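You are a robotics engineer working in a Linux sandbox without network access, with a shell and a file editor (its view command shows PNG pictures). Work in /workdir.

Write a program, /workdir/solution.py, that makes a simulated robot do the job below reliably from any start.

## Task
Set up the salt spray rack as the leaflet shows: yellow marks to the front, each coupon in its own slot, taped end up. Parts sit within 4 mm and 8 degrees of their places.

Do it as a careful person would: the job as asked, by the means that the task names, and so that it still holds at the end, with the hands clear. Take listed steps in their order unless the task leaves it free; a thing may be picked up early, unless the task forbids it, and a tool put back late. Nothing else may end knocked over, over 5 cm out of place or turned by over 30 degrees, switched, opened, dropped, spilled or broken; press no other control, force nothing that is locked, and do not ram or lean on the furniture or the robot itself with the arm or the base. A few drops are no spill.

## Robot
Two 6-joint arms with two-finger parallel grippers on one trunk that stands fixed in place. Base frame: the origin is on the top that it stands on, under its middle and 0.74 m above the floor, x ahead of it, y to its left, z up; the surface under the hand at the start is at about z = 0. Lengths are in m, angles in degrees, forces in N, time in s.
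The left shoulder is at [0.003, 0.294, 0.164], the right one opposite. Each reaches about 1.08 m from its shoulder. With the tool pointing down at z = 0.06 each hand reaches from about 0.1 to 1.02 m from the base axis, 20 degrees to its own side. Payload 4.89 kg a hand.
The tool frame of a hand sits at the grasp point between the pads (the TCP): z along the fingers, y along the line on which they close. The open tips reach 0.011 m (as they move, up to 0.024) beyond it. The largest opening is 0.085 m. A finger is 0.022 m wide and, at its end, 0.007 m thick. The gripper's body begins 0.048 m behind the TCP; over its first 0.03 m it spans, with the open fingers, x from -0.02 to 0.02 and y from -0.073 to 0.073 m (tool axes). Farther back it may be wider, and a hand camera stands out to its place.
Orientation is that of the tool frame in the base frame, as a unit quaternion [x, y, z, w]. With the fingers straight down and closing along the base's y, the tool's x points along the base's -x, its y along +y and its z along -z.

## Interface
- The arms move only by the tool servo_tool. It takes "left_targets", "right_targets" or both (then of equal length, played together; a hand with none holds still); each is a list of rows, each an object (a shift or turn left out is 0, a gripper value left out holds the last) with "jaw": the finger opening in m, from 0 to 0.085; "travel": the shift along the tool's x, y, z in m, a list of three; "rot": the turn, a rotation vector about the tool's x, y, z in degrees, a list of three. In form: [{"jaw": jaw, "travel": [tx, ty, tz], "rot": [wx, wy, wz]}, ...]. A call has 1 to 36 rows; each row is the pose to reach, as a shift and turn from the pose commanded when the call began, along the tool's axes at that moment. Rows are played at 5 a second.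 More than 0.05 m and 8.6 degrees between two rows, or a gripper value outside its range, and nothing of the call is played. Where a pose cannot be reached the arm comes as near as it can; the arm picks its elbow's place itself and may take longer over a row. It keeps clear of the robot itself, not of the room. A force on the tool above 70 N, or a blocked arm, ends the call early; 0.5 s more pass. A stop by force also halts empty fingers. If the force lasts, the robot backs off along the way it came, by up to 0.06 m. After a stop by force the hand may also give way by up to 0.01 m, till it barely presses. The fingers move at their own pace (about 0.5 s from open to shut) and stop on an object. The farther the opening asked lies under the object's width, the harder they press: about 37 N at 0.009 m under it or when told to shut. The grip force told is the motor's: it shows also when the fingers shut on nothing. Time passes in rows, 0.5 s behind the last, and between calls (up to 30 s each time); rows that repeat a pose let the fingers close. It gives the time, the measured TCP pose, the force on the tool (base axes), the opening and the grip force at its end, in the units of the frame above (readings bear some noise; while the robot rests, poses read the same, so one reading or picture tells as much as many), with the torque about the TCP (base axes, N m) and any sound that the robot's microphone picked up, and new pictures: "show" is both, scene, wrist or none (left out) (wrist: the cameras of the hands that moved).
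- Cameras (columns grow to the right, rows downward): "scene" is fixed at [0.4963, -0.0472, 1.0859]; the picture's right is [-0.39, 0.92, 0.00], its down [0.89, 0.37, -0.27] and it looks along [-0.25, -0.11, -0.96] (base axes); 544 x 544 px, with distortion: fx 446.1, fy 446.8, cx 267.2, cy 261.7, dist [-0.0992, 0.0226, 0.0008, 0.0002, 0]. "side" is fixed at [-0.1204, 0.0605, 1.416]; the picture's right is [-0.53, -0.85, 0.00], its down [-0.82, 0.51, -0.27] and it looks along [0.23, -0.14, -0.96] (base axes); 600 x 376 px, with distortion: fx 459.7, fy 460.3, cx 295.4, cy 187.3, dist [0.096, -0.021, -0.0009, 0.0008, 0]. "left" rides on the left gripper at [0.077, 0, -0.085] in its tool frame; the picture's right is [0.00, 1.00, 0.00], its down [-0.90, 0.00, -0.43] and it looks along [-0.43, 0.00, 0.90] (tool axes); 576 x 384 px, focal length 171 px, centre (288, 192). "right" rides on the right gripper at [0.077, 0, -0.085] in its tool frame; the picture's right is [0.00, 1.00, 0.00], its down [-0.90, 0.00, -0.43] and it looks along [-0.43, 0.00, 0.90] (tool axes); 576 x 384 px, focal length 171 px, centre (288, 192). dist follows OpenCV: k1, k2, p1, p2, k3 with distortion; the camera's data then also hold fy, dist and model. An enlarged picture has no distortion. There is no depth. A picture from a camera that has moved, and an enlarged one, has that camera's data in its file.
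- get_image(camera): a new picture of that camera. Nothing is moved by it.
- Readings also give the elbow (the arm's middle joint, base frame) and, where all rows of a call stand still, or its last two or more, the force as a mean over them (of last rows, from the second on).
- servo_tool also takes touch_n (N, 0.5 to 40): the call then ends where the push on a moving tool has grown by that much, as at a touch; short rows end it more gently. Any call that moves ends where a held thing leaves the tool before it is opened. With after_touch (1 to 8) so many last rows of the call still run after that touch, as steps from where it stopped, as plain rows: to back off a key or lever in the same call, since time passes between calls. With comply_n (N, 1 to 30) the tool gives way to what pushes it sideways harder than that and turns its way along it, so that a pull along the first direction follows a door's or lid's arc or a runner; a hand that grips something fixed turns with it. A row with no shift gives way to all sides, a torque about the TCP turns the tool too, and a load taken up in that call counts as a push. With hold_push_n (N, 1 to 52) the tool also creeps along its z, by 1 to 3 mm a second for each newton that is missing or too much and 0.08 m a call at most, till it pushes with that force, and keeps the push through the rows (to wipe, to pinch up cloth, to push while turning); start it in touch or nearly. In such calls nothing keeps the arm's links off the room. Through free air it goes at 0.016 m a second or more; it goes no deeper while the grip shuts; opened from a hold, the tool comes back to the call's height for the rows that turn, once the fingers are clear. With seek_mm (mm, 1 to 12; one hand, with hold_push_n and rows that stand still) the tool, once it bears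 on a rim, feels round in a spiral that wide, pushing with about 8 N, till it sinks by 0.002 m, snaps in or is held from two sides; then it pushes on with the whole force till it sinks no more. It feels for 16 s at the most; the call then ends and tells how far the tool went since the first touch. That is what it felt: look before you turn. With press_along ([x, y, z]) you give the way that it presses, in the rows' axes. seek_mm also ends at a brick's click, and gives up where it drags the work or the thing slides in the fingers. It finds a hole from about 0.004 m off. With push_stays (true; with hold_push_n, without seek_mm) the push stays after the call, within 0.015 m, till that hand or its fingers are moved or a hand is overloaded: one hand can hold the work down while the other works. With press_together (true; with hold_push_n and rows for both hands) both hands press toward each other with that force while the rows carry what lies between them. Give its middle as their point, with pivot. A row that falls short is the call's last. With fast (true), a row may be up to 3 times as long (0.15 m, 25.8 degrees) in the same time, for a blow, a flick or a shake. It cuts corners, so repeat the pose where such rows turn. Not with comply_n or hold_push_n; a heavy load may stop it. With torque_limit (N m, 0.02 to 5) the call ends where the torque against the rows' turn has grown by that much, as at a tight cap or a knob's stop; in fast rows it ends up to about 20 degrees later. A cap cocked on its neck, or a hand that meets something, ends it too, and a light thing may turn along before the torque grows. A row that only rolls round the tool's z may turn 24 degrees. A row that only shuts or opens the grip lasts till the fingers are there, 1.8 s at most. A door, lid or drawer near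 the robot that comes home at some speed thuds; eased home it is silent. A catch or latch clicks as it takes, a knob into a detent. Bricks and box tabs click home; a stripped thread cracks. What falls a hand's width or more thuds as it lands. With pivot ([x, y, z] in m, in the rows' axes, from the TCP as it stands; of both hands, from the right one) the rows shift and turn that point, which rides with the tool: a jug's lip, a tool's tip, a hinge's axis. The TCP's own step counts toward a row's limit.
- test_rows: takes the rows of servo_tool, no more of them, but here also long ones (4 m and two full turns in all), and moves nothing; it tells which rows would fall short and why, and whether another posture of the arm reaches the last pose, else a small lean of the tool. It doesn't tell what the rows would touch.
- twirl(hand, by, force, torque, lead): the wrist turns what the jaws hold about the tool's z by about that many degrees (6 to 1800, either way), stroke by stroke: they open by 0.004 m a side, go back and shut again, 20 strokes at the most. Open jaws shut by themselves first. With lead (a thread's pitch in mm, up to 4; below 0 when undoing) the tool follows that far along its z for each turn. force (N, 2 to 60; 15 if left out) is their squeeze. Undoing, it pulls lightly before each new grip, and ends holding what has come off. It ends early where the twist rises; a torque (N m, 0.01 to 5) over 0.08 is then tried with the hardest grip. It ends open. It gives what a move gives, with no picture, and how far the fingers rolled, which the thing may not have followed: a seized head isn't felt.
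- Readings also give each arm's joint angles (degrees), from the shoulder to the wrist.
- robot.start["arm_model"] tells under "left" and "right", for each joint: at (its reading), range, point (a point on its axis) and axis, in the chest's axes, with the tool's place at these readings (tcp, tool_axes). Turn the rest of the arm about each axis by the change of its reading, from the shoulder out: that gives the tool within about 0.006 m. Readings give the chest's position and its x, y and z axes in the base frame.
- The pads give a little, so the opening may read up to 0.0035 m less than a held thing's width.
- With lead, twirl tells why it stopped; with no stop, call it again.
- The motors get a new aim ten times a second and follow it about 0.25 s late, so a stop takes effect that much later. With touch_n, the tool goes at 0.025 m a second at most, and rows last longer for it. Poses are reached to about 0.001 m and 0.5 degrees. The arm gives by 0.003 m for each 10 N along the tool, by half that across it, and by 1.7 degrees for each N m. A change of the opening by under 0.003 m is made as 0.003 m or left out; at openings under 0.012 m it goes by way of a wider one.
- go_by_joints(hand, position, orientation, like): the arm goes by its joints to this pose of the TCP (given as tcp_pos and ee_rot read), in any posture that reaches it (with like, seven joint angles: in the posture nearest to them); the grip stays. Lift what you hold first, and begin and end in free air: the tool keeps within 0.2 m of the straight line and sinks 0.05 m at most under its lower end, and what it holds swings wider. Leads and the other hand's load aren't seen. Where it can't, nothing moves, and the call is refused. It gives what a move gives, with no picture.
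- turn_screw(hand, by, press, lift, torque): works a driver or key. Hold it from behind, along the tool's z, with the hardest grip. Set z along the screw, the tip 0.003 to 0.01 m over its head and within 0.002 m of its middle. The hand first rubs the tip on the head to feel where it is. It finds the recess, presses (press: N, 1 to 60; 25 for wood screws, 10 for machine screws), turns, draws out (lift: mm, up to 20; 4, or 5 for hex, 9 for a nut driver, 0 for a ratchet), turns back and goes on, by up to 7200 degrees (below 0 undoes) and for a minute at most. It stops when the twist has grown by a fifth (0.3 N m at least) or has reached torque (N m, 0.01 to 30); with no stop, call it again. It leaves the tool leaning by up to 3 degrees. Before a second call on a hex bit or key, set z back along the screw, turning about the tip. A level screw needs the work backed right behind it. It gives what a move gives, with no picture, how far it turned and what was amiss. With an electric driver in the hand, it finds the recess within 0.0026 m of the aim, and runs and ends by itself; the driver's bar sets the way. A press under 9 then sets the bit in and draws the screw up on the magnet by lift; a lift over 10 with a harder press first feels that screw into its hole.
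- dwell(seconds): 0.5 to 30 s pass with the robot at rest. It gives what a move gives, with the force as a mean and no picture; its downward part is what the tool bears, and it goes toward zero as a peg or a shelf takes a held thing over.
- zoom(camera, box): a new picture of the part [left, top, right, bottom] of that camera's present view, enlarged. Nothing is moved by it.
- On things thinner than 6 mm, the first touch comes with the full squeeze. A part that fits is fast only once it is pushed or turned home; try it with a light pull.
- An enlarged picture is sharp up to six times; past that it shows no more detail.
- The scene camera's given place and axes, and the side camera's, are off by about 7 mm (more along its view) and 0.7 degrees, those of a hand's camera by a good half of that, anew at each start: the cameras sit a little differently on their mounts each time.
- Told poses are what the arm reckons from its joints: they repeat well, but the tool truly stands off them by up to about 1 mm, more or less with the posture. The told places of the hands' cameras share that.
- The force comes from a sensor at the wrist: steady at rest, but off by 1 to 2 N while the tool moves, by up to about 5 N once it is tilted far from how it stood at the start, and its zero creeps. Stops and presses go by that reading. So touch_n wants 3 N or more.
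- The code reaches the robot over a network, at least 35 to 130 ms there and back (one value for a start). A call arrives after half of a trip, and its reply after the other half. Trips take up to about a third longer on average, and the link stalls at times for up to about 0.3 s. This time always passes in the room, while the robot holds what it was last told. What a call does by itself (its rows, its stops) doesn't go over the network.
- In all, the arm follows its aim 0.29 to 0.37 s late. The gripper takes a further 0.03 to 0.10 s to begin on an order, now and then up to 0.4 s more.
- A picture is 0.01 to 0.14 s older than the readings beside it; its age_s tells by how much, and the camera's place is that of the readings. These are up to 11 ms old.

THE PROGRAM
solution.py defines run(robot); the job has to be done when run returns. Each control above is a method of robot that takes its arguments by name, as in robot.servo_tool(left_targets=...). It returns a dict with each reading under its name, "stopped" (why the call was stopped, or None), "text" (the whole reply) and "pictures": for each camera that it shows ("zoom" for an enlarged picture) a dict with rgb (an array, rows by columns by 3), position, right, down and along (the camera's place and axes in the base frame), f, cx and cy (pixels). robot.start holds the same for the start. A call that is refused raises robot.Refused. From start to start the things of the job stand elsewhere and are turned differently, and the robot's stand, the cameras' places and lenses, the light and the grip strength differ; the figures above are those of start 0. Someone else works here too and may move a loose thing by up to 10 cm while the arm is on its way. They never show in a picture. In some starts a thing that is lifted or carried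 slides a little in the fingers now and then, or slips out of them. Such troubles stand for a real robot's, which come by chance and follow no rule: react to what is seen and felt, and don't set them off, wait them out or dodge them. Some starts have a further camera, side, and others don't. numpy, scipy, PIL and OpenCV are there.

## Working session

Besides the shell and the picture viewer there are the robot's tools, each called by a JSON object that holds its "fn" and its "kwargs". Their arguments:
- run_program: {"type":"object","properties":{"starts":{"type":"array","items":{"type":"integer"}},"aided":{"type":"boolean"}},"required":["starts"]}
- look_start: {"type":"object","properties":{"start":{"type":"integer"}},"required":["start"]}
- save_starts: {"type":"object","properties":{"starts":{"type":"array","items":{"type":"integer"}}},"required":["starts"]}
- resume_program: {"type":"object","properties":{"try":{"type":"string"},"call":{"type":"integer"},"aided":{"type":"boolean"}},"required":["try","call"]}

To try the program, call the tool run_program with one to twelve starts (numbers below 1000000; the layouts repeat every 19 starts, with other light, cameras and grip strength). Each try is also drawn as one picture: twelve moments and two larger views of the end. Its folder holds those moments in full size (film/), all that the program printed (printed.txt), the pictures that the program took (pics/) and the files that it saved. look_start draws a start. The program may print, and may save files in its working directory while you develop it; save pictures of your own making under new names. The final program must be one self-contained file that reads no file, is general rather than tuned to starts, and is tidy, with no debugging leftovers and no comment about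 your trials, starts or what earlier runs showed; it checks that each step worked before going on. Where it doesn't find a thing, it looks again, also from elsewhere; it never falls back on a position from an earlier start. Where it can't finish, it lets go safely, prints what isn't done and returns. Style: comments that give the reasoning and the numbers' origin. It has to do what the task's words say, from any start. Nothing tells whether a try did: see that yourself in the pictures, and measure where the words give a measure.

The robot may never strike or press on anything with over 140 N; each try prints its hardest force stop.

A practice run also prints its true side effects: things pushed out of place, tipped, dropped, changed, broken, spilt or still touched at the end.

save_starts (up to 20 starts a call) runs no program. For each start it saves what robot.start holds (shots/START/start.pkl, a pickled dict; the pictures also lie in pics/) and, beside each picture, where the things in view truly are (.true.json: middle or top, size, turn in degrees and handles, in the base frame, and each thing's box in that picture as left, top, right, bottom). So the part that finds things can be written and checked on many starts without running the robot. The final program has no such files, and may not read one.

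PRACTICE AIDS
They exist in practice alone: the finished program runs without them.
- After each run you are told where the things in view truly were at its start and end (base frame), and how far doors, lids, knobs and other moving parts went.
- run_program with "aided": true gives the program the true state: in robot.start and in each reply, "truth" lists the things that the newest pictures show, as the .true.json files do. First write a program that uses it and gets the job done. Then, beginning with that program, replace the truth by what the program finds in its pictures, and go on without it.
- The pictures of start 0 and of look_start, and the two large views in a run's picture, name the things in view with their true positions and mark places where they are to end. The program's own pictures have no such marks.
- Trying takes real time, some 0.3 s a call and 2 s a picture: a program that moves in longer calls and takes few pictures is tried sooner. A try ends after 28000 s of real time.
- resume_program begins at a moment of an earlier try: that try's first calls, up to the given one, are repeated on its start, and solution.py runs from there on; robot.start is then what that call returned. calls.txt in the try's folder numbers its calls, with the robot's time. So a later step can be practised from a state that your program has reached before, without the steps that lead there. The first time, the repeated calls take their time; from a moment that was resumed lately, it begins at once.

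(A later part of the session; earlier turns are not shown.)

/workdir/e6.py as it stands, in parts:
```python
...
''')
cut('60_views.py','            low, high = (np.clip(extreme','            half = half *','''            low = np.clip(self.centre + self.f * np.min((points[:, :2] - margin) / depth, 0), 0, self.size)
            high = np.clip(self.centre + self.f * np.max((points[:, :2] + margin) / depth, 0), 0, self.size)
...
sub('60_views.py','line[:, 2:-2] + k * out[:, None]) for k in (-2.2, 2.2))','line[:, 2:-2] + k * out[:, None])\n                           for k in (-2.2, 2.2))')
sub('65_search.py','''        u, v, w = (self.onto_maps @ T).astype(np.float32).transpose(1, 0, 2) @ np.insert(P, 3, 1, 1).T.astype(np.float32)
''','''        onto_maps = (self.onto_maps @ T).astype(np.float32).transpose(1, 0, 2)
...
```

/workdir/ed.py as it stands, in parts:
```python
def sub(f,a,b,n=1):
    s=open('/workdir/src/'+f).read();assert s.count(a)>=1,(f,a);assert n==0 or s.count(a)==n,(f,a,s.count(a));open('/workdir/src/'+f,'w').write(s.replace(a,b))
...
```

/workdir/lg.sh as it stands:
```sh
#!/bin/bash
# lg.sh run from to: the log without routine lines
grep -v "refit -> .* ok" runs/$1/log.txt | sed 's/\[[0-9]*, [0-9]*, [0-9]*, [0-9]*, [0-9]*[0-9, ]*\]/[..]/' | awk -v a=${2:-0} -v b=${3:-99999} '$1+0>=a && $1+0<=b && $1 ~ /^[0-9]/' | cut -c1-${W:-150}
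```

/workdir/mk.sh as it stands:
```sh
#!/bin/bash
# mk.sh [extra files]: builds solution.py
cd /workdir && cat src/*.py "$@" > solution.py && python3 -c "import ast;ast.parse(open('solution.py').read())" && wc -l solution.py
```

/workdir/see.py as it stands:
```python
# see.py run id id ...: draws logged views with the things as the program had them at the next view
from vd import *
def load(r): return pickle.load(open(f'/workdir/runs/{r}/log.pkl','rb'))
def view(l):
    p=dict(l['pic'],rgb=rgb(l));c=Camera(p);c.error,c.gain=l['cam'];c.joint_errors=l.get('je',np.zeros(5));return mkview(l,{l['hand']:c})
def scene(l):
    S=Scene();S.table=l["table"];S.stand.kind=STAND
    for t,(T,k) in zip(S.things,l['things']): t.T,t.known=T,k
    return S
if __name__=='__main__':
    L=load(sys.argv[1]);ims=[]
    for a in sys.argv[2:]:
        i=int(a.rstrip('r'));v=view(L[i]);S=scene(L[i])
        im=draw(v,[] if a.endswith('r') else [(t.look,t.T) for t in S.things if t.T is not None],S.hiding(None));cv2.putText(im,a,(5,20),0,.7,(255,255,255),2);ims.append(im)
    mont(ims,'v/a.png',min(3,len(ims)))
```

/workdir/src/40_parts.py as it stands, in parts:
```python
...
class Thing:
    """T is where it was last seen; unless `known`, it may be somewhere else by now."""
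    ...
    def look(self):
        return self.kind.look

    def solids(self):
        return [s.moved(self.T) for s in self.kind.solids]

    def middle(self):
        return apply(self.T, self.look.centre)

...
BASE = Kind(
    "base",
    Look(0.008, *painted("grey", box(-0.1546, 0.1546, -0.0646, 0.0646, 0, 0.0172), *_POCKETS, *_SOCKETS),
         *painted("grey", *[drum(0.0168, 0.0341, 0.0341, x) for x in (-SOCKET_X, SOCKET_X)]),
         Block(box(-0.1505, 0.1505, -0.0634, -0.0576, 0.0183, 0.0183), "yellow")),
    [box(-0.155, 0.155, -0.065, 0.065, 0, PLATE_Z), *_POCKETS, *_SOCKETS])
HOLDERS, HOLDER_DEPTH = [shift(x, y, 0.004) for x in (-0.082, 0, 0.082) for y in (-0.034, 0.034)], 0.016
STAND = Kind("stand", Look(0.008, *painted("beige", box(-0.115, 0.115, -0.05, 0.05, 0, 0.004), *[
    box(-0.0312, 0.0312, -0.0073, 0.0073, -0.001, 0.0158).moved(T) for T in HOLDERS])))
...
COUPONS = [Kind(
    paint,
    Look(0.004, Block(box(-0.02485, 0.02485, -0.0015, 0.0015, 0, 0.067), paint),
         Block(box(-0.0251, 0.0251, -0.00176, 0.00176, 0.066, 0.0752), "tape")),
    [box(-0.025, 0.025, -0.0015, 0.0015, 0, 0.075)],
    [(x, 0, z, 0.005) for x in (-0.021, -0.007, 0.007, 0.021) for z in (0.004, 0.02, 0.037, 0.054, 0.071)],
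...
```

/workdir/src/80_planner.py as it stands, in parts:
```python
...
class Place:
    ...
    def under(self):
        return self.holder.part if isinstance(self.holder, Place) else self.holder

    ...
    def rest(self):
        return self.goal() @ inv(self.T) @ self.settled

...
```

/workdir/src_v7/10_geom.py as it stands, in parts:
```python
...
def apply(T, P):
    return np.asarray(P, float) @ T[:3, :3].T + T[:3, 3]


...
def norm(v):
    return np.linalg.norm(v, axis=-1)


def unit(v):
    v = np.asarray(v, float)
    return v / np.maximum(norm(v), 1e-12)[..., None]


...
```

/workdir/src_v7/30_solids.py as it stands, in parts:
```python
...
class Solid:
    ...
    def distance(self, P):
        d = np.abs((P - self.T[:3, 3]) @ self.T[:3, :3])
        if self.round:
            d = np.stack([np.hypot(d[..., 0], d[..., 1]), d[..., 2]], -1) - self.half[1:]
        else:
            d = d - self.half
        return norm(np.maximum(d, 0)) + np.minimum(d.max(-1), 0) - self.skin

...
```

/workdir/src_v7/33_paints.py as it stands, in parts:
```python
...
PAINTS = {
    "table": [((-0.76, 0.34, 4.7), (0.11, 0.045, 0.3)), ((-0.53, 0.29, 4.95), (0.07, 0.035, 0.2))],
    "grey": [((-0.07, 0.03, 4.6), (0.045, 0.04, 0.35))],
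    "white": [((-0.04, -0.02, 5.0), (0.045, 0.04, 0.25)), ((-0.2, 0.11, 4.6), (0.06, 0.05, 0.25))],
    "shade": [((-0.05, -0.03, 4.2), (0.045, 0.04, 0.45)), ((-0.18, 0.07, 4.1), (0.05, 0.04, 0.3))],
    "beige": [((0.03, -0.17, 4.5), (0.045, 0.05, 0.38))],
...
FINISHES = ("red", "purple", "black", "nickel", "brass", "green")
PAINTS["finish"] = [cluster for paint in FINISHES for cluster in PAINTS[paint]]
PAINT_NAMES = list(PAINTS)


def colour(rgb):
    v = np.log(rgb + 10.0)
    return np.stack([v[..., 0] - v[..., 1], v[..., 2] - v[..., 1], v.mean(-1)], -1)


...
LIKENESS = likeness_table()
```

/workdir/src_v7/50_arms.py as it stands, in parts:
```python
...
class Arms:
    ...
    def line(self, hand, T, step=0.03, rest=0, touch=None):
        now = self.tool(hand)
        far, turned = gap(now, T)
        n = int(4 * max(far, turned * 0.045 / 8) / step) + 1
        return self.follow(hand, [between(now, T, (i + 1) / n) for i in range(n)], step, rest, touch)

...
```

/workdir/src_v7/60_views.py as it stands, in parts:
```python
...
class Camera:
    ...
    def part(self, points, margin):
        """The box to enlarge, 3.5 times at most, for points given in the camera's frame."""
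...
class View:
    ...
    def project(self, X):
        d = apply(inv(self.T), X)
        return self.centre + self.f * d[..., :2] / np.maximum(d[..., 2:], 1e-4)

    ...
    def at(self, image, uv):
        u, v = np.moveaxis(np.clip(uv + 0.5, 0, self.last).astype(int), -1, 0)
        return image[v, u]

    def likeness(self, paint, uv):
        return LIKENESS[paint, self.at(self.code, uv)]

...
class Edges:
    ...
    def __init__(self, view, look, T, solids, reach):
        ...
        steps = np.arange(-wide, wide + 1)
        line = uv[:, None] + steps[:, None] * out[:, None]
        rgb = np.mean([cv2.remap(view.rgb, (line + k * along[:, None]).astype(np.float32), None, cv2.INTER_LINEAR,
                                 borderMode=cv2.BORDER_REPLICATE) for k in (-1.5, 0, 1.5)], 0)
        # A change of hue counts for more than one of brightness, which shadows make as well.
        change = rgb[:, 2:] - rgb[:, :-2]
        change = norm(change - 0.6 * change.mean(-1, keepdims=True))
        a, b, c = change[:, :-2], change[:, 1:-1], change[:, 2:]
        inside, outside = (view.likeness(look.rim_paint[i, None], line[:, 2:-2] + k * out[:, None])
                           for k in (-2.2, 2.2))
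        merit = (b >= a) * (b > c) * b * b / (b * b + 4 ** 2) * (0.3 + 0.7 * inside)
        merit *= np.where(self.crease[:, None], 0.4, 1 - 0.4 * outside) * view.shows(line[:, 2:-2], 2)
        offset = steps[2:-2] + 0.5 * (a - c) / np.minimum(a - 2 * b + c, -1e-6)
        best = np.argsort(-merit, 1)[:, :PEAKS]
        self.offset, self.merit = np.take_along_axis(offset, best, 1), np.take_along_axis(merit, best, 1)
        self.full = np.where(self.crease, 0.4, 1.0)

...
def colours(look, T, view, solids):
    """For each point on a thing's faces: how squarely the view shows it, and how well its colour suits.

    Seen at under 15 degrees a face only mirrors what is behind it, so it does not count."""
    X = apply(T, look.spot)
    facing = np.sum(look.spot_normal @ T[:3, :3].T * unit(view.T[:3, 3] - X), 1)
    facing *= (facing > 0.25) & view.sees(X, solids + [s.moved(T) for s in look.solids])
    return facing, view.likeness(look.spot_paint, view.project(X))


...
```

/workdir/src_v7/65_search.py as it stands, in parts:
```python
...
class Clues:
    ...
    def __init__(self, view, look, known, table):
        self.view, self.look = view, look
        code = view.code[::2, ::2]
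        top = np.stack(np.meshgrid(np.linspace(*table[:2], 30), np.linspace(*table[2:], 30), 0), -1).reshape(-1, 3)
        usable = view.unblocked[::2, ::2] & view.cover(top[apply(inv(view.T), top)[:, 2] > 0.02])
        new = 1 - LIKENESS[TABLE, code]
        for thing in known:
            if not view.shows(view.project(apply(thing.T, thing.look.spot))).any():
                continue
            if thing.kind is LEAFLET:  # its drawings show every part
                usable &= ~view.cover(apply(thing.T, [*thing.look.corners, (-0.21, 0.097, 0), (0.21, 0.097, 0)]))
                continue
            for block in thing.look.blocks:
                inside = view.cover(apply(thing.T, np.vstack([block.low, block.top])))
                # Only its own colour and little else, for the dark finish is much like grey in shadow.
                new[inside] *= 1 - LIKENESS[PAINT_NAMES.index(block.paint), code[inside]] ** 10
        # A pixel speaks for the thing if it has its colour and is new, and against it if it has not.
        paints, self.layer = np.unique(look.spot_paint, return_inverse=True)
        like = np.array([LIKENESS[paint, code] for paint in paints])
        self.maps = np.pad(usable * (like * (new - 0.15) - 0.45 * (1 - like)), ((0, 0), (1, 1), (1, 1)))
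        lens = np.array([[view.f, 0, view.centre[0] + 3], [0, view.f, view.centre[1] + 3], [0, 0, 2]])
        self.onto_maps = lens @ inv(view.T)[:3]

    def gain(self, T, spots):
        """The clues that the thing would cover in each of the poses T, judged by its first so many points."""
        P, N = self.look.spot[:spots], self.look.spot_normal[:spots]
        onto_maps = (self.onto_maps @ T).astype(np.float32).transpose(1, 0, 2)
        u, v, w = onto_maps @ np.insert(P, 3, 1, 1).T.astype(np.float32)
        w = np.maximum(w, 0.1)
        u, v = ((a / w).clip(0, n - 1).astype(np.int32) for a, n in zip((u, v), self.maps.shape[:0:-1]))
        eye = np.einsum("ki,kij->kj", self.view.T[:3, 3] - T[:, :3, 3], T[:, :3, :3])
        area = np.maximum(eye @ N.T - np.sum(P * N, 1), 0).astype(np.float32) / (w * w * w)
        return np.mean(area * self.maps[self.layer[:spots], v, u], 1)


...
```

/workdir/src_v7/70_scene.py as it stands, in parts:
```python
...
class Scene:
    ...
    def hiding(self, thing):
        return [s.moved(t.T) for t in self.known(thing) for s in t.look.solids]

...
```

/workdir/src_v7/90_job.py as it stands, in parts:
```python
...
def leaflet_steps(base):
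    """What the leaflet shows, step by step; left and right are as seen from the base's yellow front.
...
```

```bash
cd /workdir; export OMP_NUM_THREADS=1; cat > lc.py <<'E'
# colours of lying coupons in the logs
from see import *
import glob
def one(r):
    L=load(r);out=[]
    for i,l in enumerate(L):
        S=None
        for k,(T,known) in enumerate(l['things']):
            if k<10 or T is None: continue
            kind=COUPONS[k-10]
            # pose from a later view at which it is known, if the truth agrees
            tr=l['truth'].get(kind.name)
            if not tr or tr[0]['tilt']<50: continue
            good=None
            for m in L[i:i+25]:
                T2,k2=m['things'][k]
                if k2 and norm(apply(T2,kind.look.centre)-tr[0]['centre'])<.003: good=T2;break
            if good is None: continue
            v=view(l);S=S or scene(l);t=S.things[k]
            f,s=colours(kind.look,good,v,S.hiding(t))
            X=apply(good,kind.look.spot);c=colour(v.at(v.rgb,v.project(X)))
            for nm in (kind.name,'tape'):
                m=(f>.3)&(kind.look.spot_paint==PAINT_NAMES.index(nm))
                if m.sum()>=(8 if nm!='tape' else 4):
                    n=apply(good,(0,1,0))-good[:3,3];ray=unit(X[m].mean(0)-v.T[:3,3]);refl=ray-2*(ray@n)*n
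                    out.append((r,i,kind.name,nm,np.median(c[m],0),s[m].mean(),f[m].mean(),refl))
    return out
if __name__=='__main__':
    from multiprocessing import Pool
    R=[f.split('/')[1] for f in sorted(glob.glob('runs/02[0-9]_*/log.pkl'))]
    with Pool(2) as p: O=sum(p.map(one,R,1),[])
    pickle.dump(O,open('lc.pkl','wb'));print(len(O))
E
time python3 lc.py; python3 - <<'E'
import pickle,numpy as np
np.set_printoptions(precision=2,suppress=True)
O=pickle.load(open('/workdir/lc.pkl','rb'))
for nm in ('red','purple','black','nickel','brass','green','tape'):
    A=[o for o in O if o[3]==nm]; print(nm,len(A),np.mean([o[5]<.5 for o in A]))
    B=[o for o in A if o[5]<.4]
    for o in B[::max(1,len(B)//14)]: print('   ',o[0],o[1],o[2],o[4],round(o[5],2),round(o[6],2),o[7])
E
```

```text
2928
red 261 0.09195402298850575
    026_start3810 66 red [0.42 0.02 4.86] 0.24 0.97 [-0.23  0.01  0.97]
    026_start3810 67 red [0.41 0.02 4.93] 0.21 0.97 [-0.23  0.01  0.97]
    026_start3817 160 red [ 1.2  -0.02  3.86] 0.4 0.56 [-0.71  0.61  0.34]
    026_start3817 169 red [ 1.2  -0.02  3.94] 0.39 0.58 [-0.73  0.58  0.38]
    028_start3811 57 red [0.42 0.03 4.86] 0.25 0.89 [-0.16 -0.01  0.99]
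    028_start3820 62 red [0.42 0.03 4.77] 0.33 0.95 [-0.09 -0.05  1.  ]
purple 337 0.06231454005934718
    026_start3808 111 purple [0.36 0.85 4.35] 0.36 0.46 [-0.95 -0.27  0.13]
    026_start3808 165 purple [0.37 0.84 4.37] 0.38 0.48 [-0.92 -0.35  0.17]
    026_start3808 171 purple [0.36 0.85 4.34] 0.39 0.47 [-0.94 -0.3   0.15]
black 349 0.17478510028653296
    024_start3817 136 black [-0.03  0.04  4.32] 0.23 0.8 [-0.4  -0.67  0.62]
    024_start3817 146 black [-0.04 -0.01  4.18] 0.29 0.77 [-0.64  0.04  0.77]
    024_start3817 197 black [-0.07  0.03  4.37] 0.18 0.95 [-0.31  0.05  0.95]
    024_start3817 269 black [-0.07  0.03  4.24] 0.36 0.93 [-0.33  0.13  0.93]
    024_start3817 298 black [-0.07  0.03  4.33] 0.24 0.93 [-0.34  0.14  0.93]
    025_start3801 111 black [-0.06  0.02  4.35] 0.25 0.81 [-0.52  0.14  0.84]
    025_start3803 106 black [-0.06  0.04  4.37] 0.16 0.97 [-0.16 -0.18  0.97]
    025_start3809 110 black [-0.06  0.02  4.37] 0.32 0.75 [-0.63  0.06  0.77]
    026_start3805 119 black [-0.04  0.03  4.46] 0.1 0.96 [-0.25 -0.04  0.97]
    026_start3815 94 black [-0.04  0.04  4.61] 0.04 0.98 [-0.17 -0.06  0.98]
    028_start3811 89 black [-0.05  0.03  4.35] 0.23 0.99 [ 0.1  -0.03  0.99]
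    028_start3811 127 black [-0.06  0.03  4.41] 0.15 0.84 [-0.42 -0.29  0.86]
    028_start3819 129 black [-0.07  0.04  4.31] 0.24 0.88 [-0.23  0.32  0.92]
    028_start3819 180 black [-0.05  0.02  4.36] 0.17 0.73 [-0.66 -0.19  0.73]
    028_start3820 96 black [-0.06  0.03  4.24] 0.34 0.87 [-0.42 -0.33  0.85]
nickel 281 0.2704626334519573
    025_start3800 105 nickel [-0.06  0.04  5.38] 0.27 0.99 [-0.06  0.13  0.99]
    025_start3800 112 nickel [-0.04  0.03  5.33] 0.35 0.98 [-0.17  0.1   0.98]
    025_start3801 84 nickel [-0.06  0.03  5.29] 0.33 0.95 [0.05 0.31 0.95]
    025_start3801 87 nickel [-0.05  0.03  5.53] 0.15 1.0 [-0.03  0.01  1.  ]
    025_start3803 85 nickel [-0.06  0.03  5.34] 0.36 0.93 [-0.36 -0.05  0.93]
    025_start3807 96 nickel [-0.02  0.04  5.4 ] 0.24 0.99 [-0.21 -0.07  0.98]
    025_start3807 100 nickel [-0.06  0.04  5.25] 0.39 0.82 [-0.6   0.18  0.78]
    025_start3807 102 nickel [-0.05  0.03  5.33] 0.31 0.99 [-0.17 -0.11  0.98]
    025_start3807 105 nickel [-0.05  0.04  5.26] 0.37 1.0 [-0.03 -0.06  1.  ]
    025_start3816 77 nickel [-0.07  0.03  5.3 ] 0.36 0.97 [ 0.22 -0.09  0.97]
    025_start3816 93 nickel [-0.04  0.05  5.65] 0.13 0.97 [-0.24 -0.03  0.97]
    025_start3816 95 nickel [-0.05  0.04  5.41] 0.33 0.98 [-0.04 -0.01  1.  ]
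    025_start5702 106 nickel [-0.05  0.04  5.29] 0.39 0.68 [-0.72 -0.13  0.68]
    025_start5702 120 nickel [-0.04  0.06  5.4 ] 0.24 0.99 [-0.01 -0.01  1.  ]
    026_start3811 160 nickel [-0.05  0.01  5.36] 0.35 0.9 [ 0.08 -0.3   0.95]
    028_start3821 68 nickel [-0.04  0.06  5.32] 0.29 0.95 [-0.47 -0.07  0.88]
    028_start3821 86 nickel [-0.05  0.05  5.36] 0.29 0.99 [-0.21  0.02  0.98]
    028_start3823 113 nickel [-0.07  0.02  5.33] 0.35 0.85 [-0.39  0.14  0.91]
    028_start3823 127 nickel [-0.03 -0.01  5.53] 0.2 0.97 [-0.11 -0.19  0.98]
brass 116 0.11206896551724138
    025_start3816 135 brass [ 0.16 -1.04  5.1 ] 0.33 0.92 [-0.38  0.09  0.92]
    026_start3816 167 brass [ 0.15 -1.05  5.03] 0.39 0.82 [-0.45 -0.26  0.86]
    028_start3820 127 brass [ 0.11 -0.96  5.17] 0.19 0.98 [-0.17 -0.07  0.98]
    028_start3821 119 brass [ 0.1  -0.85  5.01] 0.32 0.99 [-0.22  0.02  0.97]
green 134 0.029850746268656716
    025_start3807 134 green [-0.34 -0.17  4.83] 0.31 0.98 [-0.07 -0.13  0.99]
    025_start3809 128 green [-0.33 -0.17  4.72] 0.34 0.97 [-0.21 -0.07  0.98]
tape 1450 0.010344827586206896
    024_start3817 146 black [-0.17 -0.68  3.92] 0.0 0.73 [-0.57 -0.01  0.82]
    025_start3803 111 nickel [ 0.01 -0.3   4.22] 0.22 0.57 [0.35 0.88 0.33]
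    025_start3807 132 green [-0.48 -0.63  4.03] 0.0 0.62 [-0.67 -0.72  0.2 ]
    026_start3810 126 black [-0.23  0.09  4.96] 0.32 0.52 [0.5  0.72 0.48]
    028_start3811 73 purple [-0.07  0.06  5.16] 0.13 0.37 [ 0.94 -0.32  0.06]
    028_start3811 74 purple [-0.01 -0.02  5.31] 0.33 0.33 [ 0.95 -0.33  0.02]
    028_start3823 117 nickel [-0.28  0.14  4.83] 0.26 0.62 [ 0.64 -0.52  0.57]
    028_start3823 143 black [-0.1   0.05  3.81] 0.37 0.92 [0.01 0.39 0.92]
    028_start3823 145 black [-0.15  0.02  3.78] 0.21 0.62 [0.73 0.29 0.62]
real	0m11.878s
user	0m20.333s
sys	0m0.616s
```

```bash
cd /workdir; python3 - <<'E'
import pickle,numpy as np
np.set_printoptions(precision=2,suppress=True,linewidth=200)
O=pickle.load(open('/workdir/lc.pkl','rb'))
for nm in ('red','purple','black','nickel','brass','green','tape'):
    print(nm)
    for lo,hi in((-1,0.2),(.2,.5),(.5,.7),(.7,.85),(.85,.95),(.95,1.01)):
        A=np.array([[*o[4],o[5]] for o in O if o[3]==nm and lo<=o[7][2]<hi])
        if len(A)>2: print(f'  {lo:5} n={len(A):3}',np.percentile(A[:,:3],5,0),np.percentile(A[:,:3],50,0),np.percentile(A[:,:3],95,0),A[:,3].mean().round(2))
E
```

```text
red
     -1 n= 22 [ 0.65 -0.03  3.97] [0.85 0.01 4.1 ] [0.93 0.23 4.27] 0.81
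    0.2 n= 57 [ 0.88 -0.05  3.91] [ 0.99 -0.01  4.09] [1.18 0.03 4.24] 0.71
    0.5 n= 54 [ 0.89 -0.06  3.96] [ 0.97 -0.01  4.14] [1.04 0.02 4.32] 0.8
    0.7 n= 68 [ 0.76 -0.06  4.01] [ 0.92 -0.01  4.18] [1.04 0.02 4.48] 0.85
   0.85 n= 27 [ 0.51 -0.04  4.07] [ 0.79 -0.01  4.31] [0.91 0.02 4.7 ] 0.85
   0.95 n= 33 [ 0.42 -0.03  4.01] [0.68 0.   4.45] [0.88 0.03 4.86] 0.76
purple
     -1 n= 20 [0.24 0.66 4.29] [0.36 0.84 4.38] [0.36 0.85 4.65] 0.52
    0.2 n= 51 [0.19 0.55 4.26] [0.31 0.73 4.4 ] [0.35 0.83 4.71] 0.71
    0.5 n= 94 [0.24 0.64 4.12] [0.28 0.7  4.37] [0.34 0.76 4.55] 0.79
    0.7 n= 84 [0.18 0.53 4.28] [0.27 0.68 4.44] [0.31 0.72 4.69] 0.84
   0.85 n= 41 [0.14 0.47 4.26] [0.24 0.63 4.51] [0.28 0.69 4.71] 0.87
   0.95 n= 47 [0.1  0.4  4.35] [0.19 0.56 4.54] [0.24 0.62 4.84] 0.81
black
    0.2 n= 24 [-0.14 -0.    3.72] [-0.11  0.04  3.97] [-0.01  0.06  4.13] 0.69
    0.5 n= 70 [-0.13 -0.    3.77] [-0.1   0.04  3.88] [-0.04  0.05  4.12] 0.79
    0.7 n=103 [-0.12 -0.01  3.76] [-0.09  0.03  3.91] [-0.05  0.05  4.32] 0.75
   0.85 n= 88 [-0.1  -0.    3.75] [-0.08  0.03  4.  ] [-0.05  0.05  4.32] 0.7
   0.95 n= 63 [-0.1   0.01  3.66] [-0.07  0.03  4.13] [-0.05  0.04  4.49] 0.52
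nickel
     -1 n=  8 [-0.22  0.06  4.69] [-0.2   0.07  4.76] [-0.16  0.09  4.84] 0.7
    0.2 n= 39 [-0.19  0.01  4.74] [-0.15  0.04  4.83] [-0.07  0.07  4.92] 0.6
    0.5 n= 52 [-0.14 -0.02  4.78] [-0.12  0.01  4.9 ] [-0.05  0.06  5.25] 0.63
    0.7 n= 84 [-0.12 -0.    4.85] [-0.11  0.02  4.98] [-0.07  0.06  5.19] 0.61
   0.85 n= 58 [-0.11  0.    4.93] [-0.08  0.02  5.08] [-0.05  0.04  5.39] 0.54
   0.95 n= 40 [-0.08  0.01  5.  ] [-0.05  0.03  5.32] [-0.02  0.06  5.53] 0.39
brass
     -1 n=  4 [ 0.14 -0.73  4.32] [ 0.16 -0.71  4.35] [ 0.16 -0.62  4.39] 0.83
    0.2 n=  6 [ 0.11 -1.04  4.37] [ 0.14 -0.94  4.44] [ 0.2  -0.75  4.79] 0.8
    0.5 n= 16 [ 0.13 -1.07  4.33] [ 0.14 -1.01  4.48] [ 0.16 -0.85  4.98] 0.84
    0.7 n= 28 [ 0.14 -1.11  4.37] [ 0.15 -1.04  4.51] [ 0.16 -1.    4.86] 0.85
   0.85 n= 28 [ 0.12 -1.1   4.37] [ 0.15 -1.05  4.7 ] [ 0.17 -1.01  5.02] 0.74
   0.95 n= 34 [ 0.11 -1.09  4.44] [ 0.15 -1.05  4.79] [ 0.17 -0.92  4.99] 0.7
green
     -1 n= 13 [-0.83 -0.39  3.86] [-0.73 -0.32  3.97] [-0.38 -0.17  4.3 ] 0.88
    0.2 n= 14 [-0.79 -0.39  4.09] [-0.74 -0.37  4.28] [-0.57 -0.29  4.5 ] 0.85
    0.5 n= 16 [-0.79 -0.4   4.14] [-0.73 -0.36  4.3 ] [-0.42 -0.2   4.61] 0.82
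    0.7 n= 36 [-0.72 -0.39  4.11] [-0.67 -0.35  4.29] [-0.45 -0.22  4.58] 0.86
   0.85 n= 29 [-0.68 -0.36  4.09] [-0.57 -0.31  4.38] [-0.42 -0.23  4.64] 0.84
   0.95 n= 26 [-0.65 -0.34  4.14] [-0.51 -0.26  4.38] [-0.35 -0.18  4.69] 0.81
tape
     -1 n= 79 [-0.1  -0.16  4.6 ] [-0.03 -0.12  4.91] [ 0.   -0.03  5.1 ] 0.83
    0.2 n=211 [-0.06 -0.17  4.57] [-0.02 -0.14  4.97] [ 0.   -0.04  5.14] 0.87
    0.5 n=281 [-0.05 -0.17  4.66] [-0.02 -0.15  5.01] [ 0.   -0.06  5.19] 0.9
    0.7 n=361 [-0.04 -0.17  4.65] [-0.01 -0.15  4.98] [ 0.01 -0.1   5.18] 0.91
   0.85 n=295 [-0.04 -0.18  4.63] [-0.01 -0.15  4.98] [ 0.   -0.1   5.16] 0.93
   0.95 n=223 [-0.03 -0.18  4.6 ] [-0.01 -0.15  5.  ] [ 0.01 -0.1   5.18] 0.95
```

```bash
cd /workdir; export OMP_NUM_THREADS=1; ./mk.sh devtail.py; time python3 fs.py red purple black nickel brass green > o_fs0.txt; cut -c1-200 o_fs0.txt
```

```text
2517 solution.py
173
Counter({('purple', 'ok'): 41, ('nickel', 'ok'): 36, ('black', 'ok'): 33, ('red', 'ok'): 22, ('green', 'ok'): 13, ('brass', 'ok'): 13, ('black', 'WRONG'): 8, ('nickel', 'WRONG'): 4, ('black', 'MISS'):
024_start3817 black 162 WRONG 1.2 (10, [382.0, 494.0, 18.0], np.float64(0.4)) [([390.0, 490.0, 22.0], 90)]
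024_start3817 black 192 WRONG 1.5 (14, [382.0, 491.0, 11.0], np.float64(0.53)) [([388.0, 485.0, 22.0], 90)]
025_start5702 nickel 98 WRONG 1.3 (67, [178.0, 271.0, 33.0], np.float64(0.31)) [([237.0, 263.0, 2.0], 90)]
026_start3802 purple 85 WRONG 1.2 (11, [174.0, 202.0, 38.0], np.float64(0.55)) [([167.0, 194.0, 41.0], 14)]
026_start3811 nickel 154 WRONG 1.4 (68, [342.0, 227.0, 41.0], np.float64(0.34)) [([358.0, 288.0, 15.0], 87)]
026_start3811 black 247 WRONG 0.8 (17, [275.0, 32.0, 50.0], np.float64(0.21)) [([287.0, 40.0, 41.0], 83)]
026_start3811 black 266 WRONG 0.8 (42, [268.0, 17.0, 71.0], np.float64(0.21)) [([287.0, 40.0, 41.0], 83)]
026_start3811 black 304 WRONG 0.5 (12, [290.0, 38.0, 30.0], np.float64(0.24)) [([287.0, 40.0, 41.0], 83)]
026_start3811 black 355 MISS 0.2 False [([287.0, 40.0, 41.0], 83)]
026_start3811 black 373 MISS 0.1 False [([287.0, 40.0, 41.0], 83)]
026_start3815 black 94 WRONG 1.1 (228, [41.0, 1.0, 2.0], np.float64(0.38)) [([169.0, 189.0, 2.0], 90)]
026_start3816 black 114 WRONG 1.1 (10, [178.0, 220.0, 28.0], np.float64(0.63)) [([183.0, 221.0, 36.0], 34)]
028_start3819 black 110 WRONG 0.9 (250, [-27.0, 10.0, 2.0], np.float64(0.09)) [([220.0, -14.0, 36.0], 90)]
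028_start3819 nickel 129 WRONG 1.0 (237, [335.0, -343.0, 43.0], np.float64(0.27)) [([232.0, -130.0, 46.0], 90)]
028_start3819 nickel 143 WRONG 1.1 (344, [376.0, -443.0, 54.0], np.float64(0.18)) [([232.0, -130.0, 46.0], 90)]
real	1m44.510s
user	3m25.156s
sys	0m0.382s
```

```bash
cd /workdir; export OMP_NUM_THREADS=1; cat > /tmp/e.py <<'E'
import sys; sys.path.insert(0,'/workdir')
from ed import *
sub('33_paints.py','''PAINT_NAMES = list(PAINTS)
''','''# A coupon's face that is turned up mirrors the room's light instead, or the lamp itself.
PAINTS.update({
    "red up": [((0.93, -0.01, 4.15), (0.12, 0.06, 0.22)), ((0.58, 0, 4.6), (0.13, 0.06, 0.22))],
    "purple up": [((0.27, 0.68, 4.42), (0.07, 0.12, 0.22)), ((0.14, 0.47, 4.72), (0.05, 0.08, 0.18))],
    "black up": [((-0.09, 0.03, 3.9), (0.045, 0.04, 0.18)), ((-0.06, 0.03, 4.3), (0.03, 0.03, 0.12))],
    "nickel up": [((-0.12, 0.03, 4.9), (0.055, 0.04, 0.15)), ((-0.05, 0.03, 5.3), (0.04, 0.04, 0.2))],
    "brass up": [((0.15, -1, 4.62), (0.06, 0.17, 0.3))],
    "green up": [((-0.68, -0.35, 4.27), (0.11, 0.07, 0.24)), ((-0.42, -0.21, 4.62), (0.09, 0.06, 0.18))]})
PAINT_NAMES = list(PAINTS)
UPTURNED = np.array([PAINT_NAMES.index(f"{paint} up" if paint in FINISHES else paint) for paint in PAINTS])


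def lit(paints, rise):
    """The paints as they show on faces whose normals have this upward part."""
    return np.where(rise > 0.8, UPTURNED[paints], paints)
''')
sub('60_views.py','''        inside, outside = (view.likeness(look.rim_paint[i, None], line[:, 2:-2] + k * out[:, None])
                           for k in (-2.2, 2.2))
''','''        paint = lit(look.rim_paint[i], np.maximum(look.normal1[i] @ T[2, :3], look.normal2[i] @ T[2, :3]))
        inside, outside = (view.likeness(paint[:, None], line[:, 2:-2] + k * out[:, None]) for k in (-2.2, 2.2))
''')
sub('60_views.py','''    X = apply(T, look.spot)
    facing = np.sum(look.spot_normal @ T[:3, :3].T * unit(view.T[:3, 3] - X), 1)
''','''    X, N = apply(T, look.spot), look.spot_normal @ T[:3, :3].T
    facing = np.sum(N * unit(view.T[:3, 3] - X), 1)
''')
sub('60_views.py','view.likeness(look.spot_paint, view.project(X))','view.likeness(lit(look.spot_paint, N[:, 2]), view.project(X))')
sub('65_search.py','''                new[inside] *= 1 - LIKENESS[PAINT_NAMES.index(block.paint), code[inside]] ** 10
''','''                new[inside] *= 1 - LIKENESS[lit(PAINT_NAMES.index(block.paint), abs(thing.T[2, 1])), code[inside]] ** 10
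''')
sub('65_search.py','''        paints, self.layer = np.unique(look.spot_paint, return_inverse=True)
''','''        paints = np.unique([look.spot_paint, UPTURNED[look.spot_paint]])
        self.layers = np.searchsorted(paints, range(len(PAINTS)))
''')
sub('65_search.py','''        return np.mean(area * self.maps[self.layer[:spots], v, u], 1)''','''        return np.mean(area * self.maps[self.layers[lit(self.look.spot_paint[:spots], T[:, 2, :3] @ N.T)], v, u], 1)''')
E
python3 /tmp/e.py; ./mk.sh devtail.py; time python3 fs.py red purple black nickel brass green > o_fs1.txt; cut -c1-300 o_fs1.txt
```

```text
2532 solution.py
173
Counter({('purple', 'ok'): 42, ('black', 'ok'): 41, ('nickel', 'ok'): 39, ('red', 'ok'): 22, ('green', 'ok'): 13, ('brass', 'ok'): 13, ('black', 'MISS'): 2, ('nickel', 'WRONG'): 1}) 216.9
026_start3811 black 355 MISS 0.3 False [([287.0, 40.0, 41.0], 83)]
026_start3811 black 373 MISS 0.2 False [([287.0, 40.0, 41.0], 83)]
028_start3819 nickel 143 WRONG 1.0 (311, [380.0, -404.0, 38.0], np.float64(0.25)) [([232.0, -130.0, 46.0], 90)]
real	1m58.882s
user	3m51.645s
sys	0m0.671s
```

```bash
cd /workdir; export OMP_NUM_THREADS=1; cat > /tmp/q2.py <<'E'
import sys; sys.path.insert(0,'/workdir')
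from see import *
def share(kind,T,solids,d): 
    P=apply(T,kind.look.spot[:60]); return (np.min([s.distance(P) for s in solids],0)<d).mean().round(2)
class B: pass
b=Thing(BASE);b.T=np.eye(4);b.known=True
st=leaflet_steps(b)
for step in st:
    p=step[0];t=Thing(p.kind);t.T=p.rest();t.known=True
    for q in step: q.part=t
    print(p.kind.name,[share(p.kind,t.T,p.under().solids(),d) for d in (.001,-.002)])
print('stand',[share(COUPONS[0],HOLDERS[0],STAND.solids,d) for d in (.001,-.002)])
L=load('028_start3819')
for i in (141,180):
    S=scene(L[i]);t=[t for t in S.things if t.name=='nickel'][0];print(t.middle()*1e3,[share(t.kind,t.T,S.rest.solids(),d) for d in (.001,-.002)])
E
python3 /tmp/q2.py; ./lg.sh 028_start3817 | awk '$1>1050' | grep -vE "find ->|inspect|search|recover" | head -70 | cut -c1-170
```

```text
comb [np.float64(0.25), np.float64(0.05)]
red [np.float64(0.32), np.float64(0.28)]
black [np.float64(0.32), np.float64(0.28)]
brass [np.float64(0.32), np.float64(0.28)]
collector [np.float64(0.17), np.float64(0.12)]
funnel [np.float64(0.2), np.float64(0.08)]
stand [np.float64(0.23), np.float64(0.22)]
[ 377.8132 -438.1374   42.9009] [np.float64(0.12), np.float64(0.0)]
[ 335.2015 -493.8556   92.1002] [np.float64(0.0), np.float64(0.0)]
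1051.4   held 0.53 [146]  [ 0.2 -0.3 -0.1] [-0.1  0.2  0.5]  [-0.4  0.3  0.5] true tilt 5 yaw -114
1051.4  put brass ASIDE call 495
1057.1   held 0.36 [147]  [ 0. -0. -0.] [0. 0. 0.]  [-0.1  0.3  0.7] true tilt 0 yaw -114
1057.1   GONE ['nickel'] [148]
1063.3   post_witness -> True [0.53, 0.28, 0.44] 
1063.3   anchor stand 0.39 [-0.5  0.9  0.3]
1063.3   held 0.51 [150, 151]  [ 0.  0. -0.] [ 0. -0. -0.]  [0.  0.2 0.4] true tilt 0 yaw -114
1067.5   anchor stand 0.39 [-0.5  1.   0.1]
1067.5   held 0.52 [152, 153]  [ 0.  0. -0.] [-0. -0. -0.]  [-0.5  0.5  0.5] true tilt 0 yaw -114
1076.2   insert True short by 7.4 call 512
1102.8  TROUBLE there is no nickel that can be taken
1137.1  detour -> nickel None 
1152.4  shove -> SHOVE nickel None 
1152.4  detour -> nickel None 
1152.4  detour -> nickel None 
1152.4  TROUBLE there is no nickel that can be taken
1189.2  detour -> nickel None 
1205.1  shove -> SHOVE nickel None 
1205.1  detour -> nickel None 
1205.1  detour -> nickel None 
1205.1  TROUBLE there is no nickel that can be taken
1245.8  detour -> nickel None 
1262.6  shove -> SHOVE nickel None 
1262.6  detour -> nickel None 
1262.6  detour -> nickel None 
1262.6  TROUBLE there is no nickel that can be taken
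1303.4    GONE ['nickel'] [188, 189, 190]
1303.4    refit -> nickel FAILED 0.12 [188, 189, 190] [398, 399, 37] tilt 34 yaw 154 ERR [-66.8 -89.2  23.5] true tilt 109 yaw -109 
1321.8  detour -> nickel None 
1338.0  shove -> SHOVE nickel None 
1338.0  detour -> nickel None 
1338.0  detour -> nickel None 
1338.0  TROUBLE there is no nickel that can be taken
1372.7  detour -> nickel None 
1387.2  shove -> SHOVE nickel None 
1387.2  detour -> nickel None 
1387.2  detour -> nickel None 
1387.2  TROUBLE there is no nickel that can be taken
1418.7  detour -> nickel None 
1439.0  shove -> SHOVE nickel None 
1439.0  detour -> nickel None 
1439.0  detour -> nickel None 
1439.0  TROUBLE there is no nickel that can be taken
1476.7  detour -> nickel None 
1497.5  shove -> SHOVE nickel None 
1497.5  detour -> nickel None 
1497.5  detour -> nickel None 
1497.5  TROUBLE there is no nickel that can be taken
1537.0  detour -> nickel None 
1552.6  shove -> SHOVE nickel None 
1552.6  detour -> nickel None 
1552.6  detour -> nickel None 
1552.6  TROUBLE there is no nickel that can be taken
1592.5  detour -> nickel None 
1607.5  shove -> SHOVE nickel None 
1607.5  detour -> nickel None 
1607.5  detour -> nickel None 
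1607.5  TROUBLE there is no nickel that can be taken
1643.6  detour -> nickel None 
1664.1  shove -> SHOVE nickel None 
1664.1  detour -> nickel None 
1664.1  detour -> nickel None 
1664.1  TROUBLE there is no nickel that can be taken
1701.1  detour -> nickel None 
1719.2  shove -> SHOVE nickel None 
1719.2  detour -> nickel None 
1719.2  detour -> nickel None 
1719.2  TROUBLE there is no nickel that can be taken
1749.1  END calls 793 pics 260 cpu 331 real 1908
```

```bash
cd /workdir; export OMP_NUM_THREADS=1; ./lg.sh 028_start3817 | awk '$1>1076 && $1<1160' | cut -c1-170; python3 see.py 028_start3817 120 121 122 165 166 167
```

```text
1076.2   insert True short by 7.4 call 512
1079.4   inspect brass
1102.8    find -> brass True 0.68 [155, 156, 157] [365, 504, 42] tilt 1 yaw 66 ERR [-0.3 -0.1 -0.1] true tilt 0 yaw -114 
1102.8   inspect -> True [365, 504, 42] tilt 1 yaw -114 ERR [-0.3 -0.1 -0.1] true tilt 0 yaw -114 [2s]
1102.8  TROUBLE there is no nickel that can be taken
1102.8  recover call 527
1109.0  search nickel call 529
1119.5   find -> nickel True 0.43 [158, 159, 160] [465, 489, 14] tilt 109 yaw 71 ERR [-0.3  0.6 -0.1] true tilt 109 yaw -109 
1119.5   inspect nickel
1137.1    find -> nickel True 0.46 [161, 162, 163] [465, 488, 14] tilt 109 yaw 71 ERR [-0.3  0.5  0.1] true tilt 109 yaw -109 
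1137.1   inspect -> True [465, 488, 14] tilt 109 yaw 71 ERR [-0.3  0.5  0.1] true tilt 109 yaw -109 
1137.1  search -> True [465, 488, 14] tilt 109 yaw 71 ERR [-0.3  0.5  0.1] true tilt 109 yaw -109 [4s]
1137.1  detour -> nickel None 
1137.1  inspect nickel
1152.4   find -> nickel True 0.45 [164, 165, 166] [465, 488, 14] tilt 109 yaw 71 ERR [-0.4  0.4  0.2] true tilt 109 yaw -109 
1152.4  inspect -> True [465, 488, 14] tilt 109 yaw 71 ERR [-0.4  0.4  0.2] true tilt 109 yaw -109 
1152.4  shove -> SHOVE nickel None 
1152.4  detour -> nickel None 
1152.4  detour -> nickel None 
1152.4  TROUBLE there is no nickel that can be taken
1152.4  recover call 549
```

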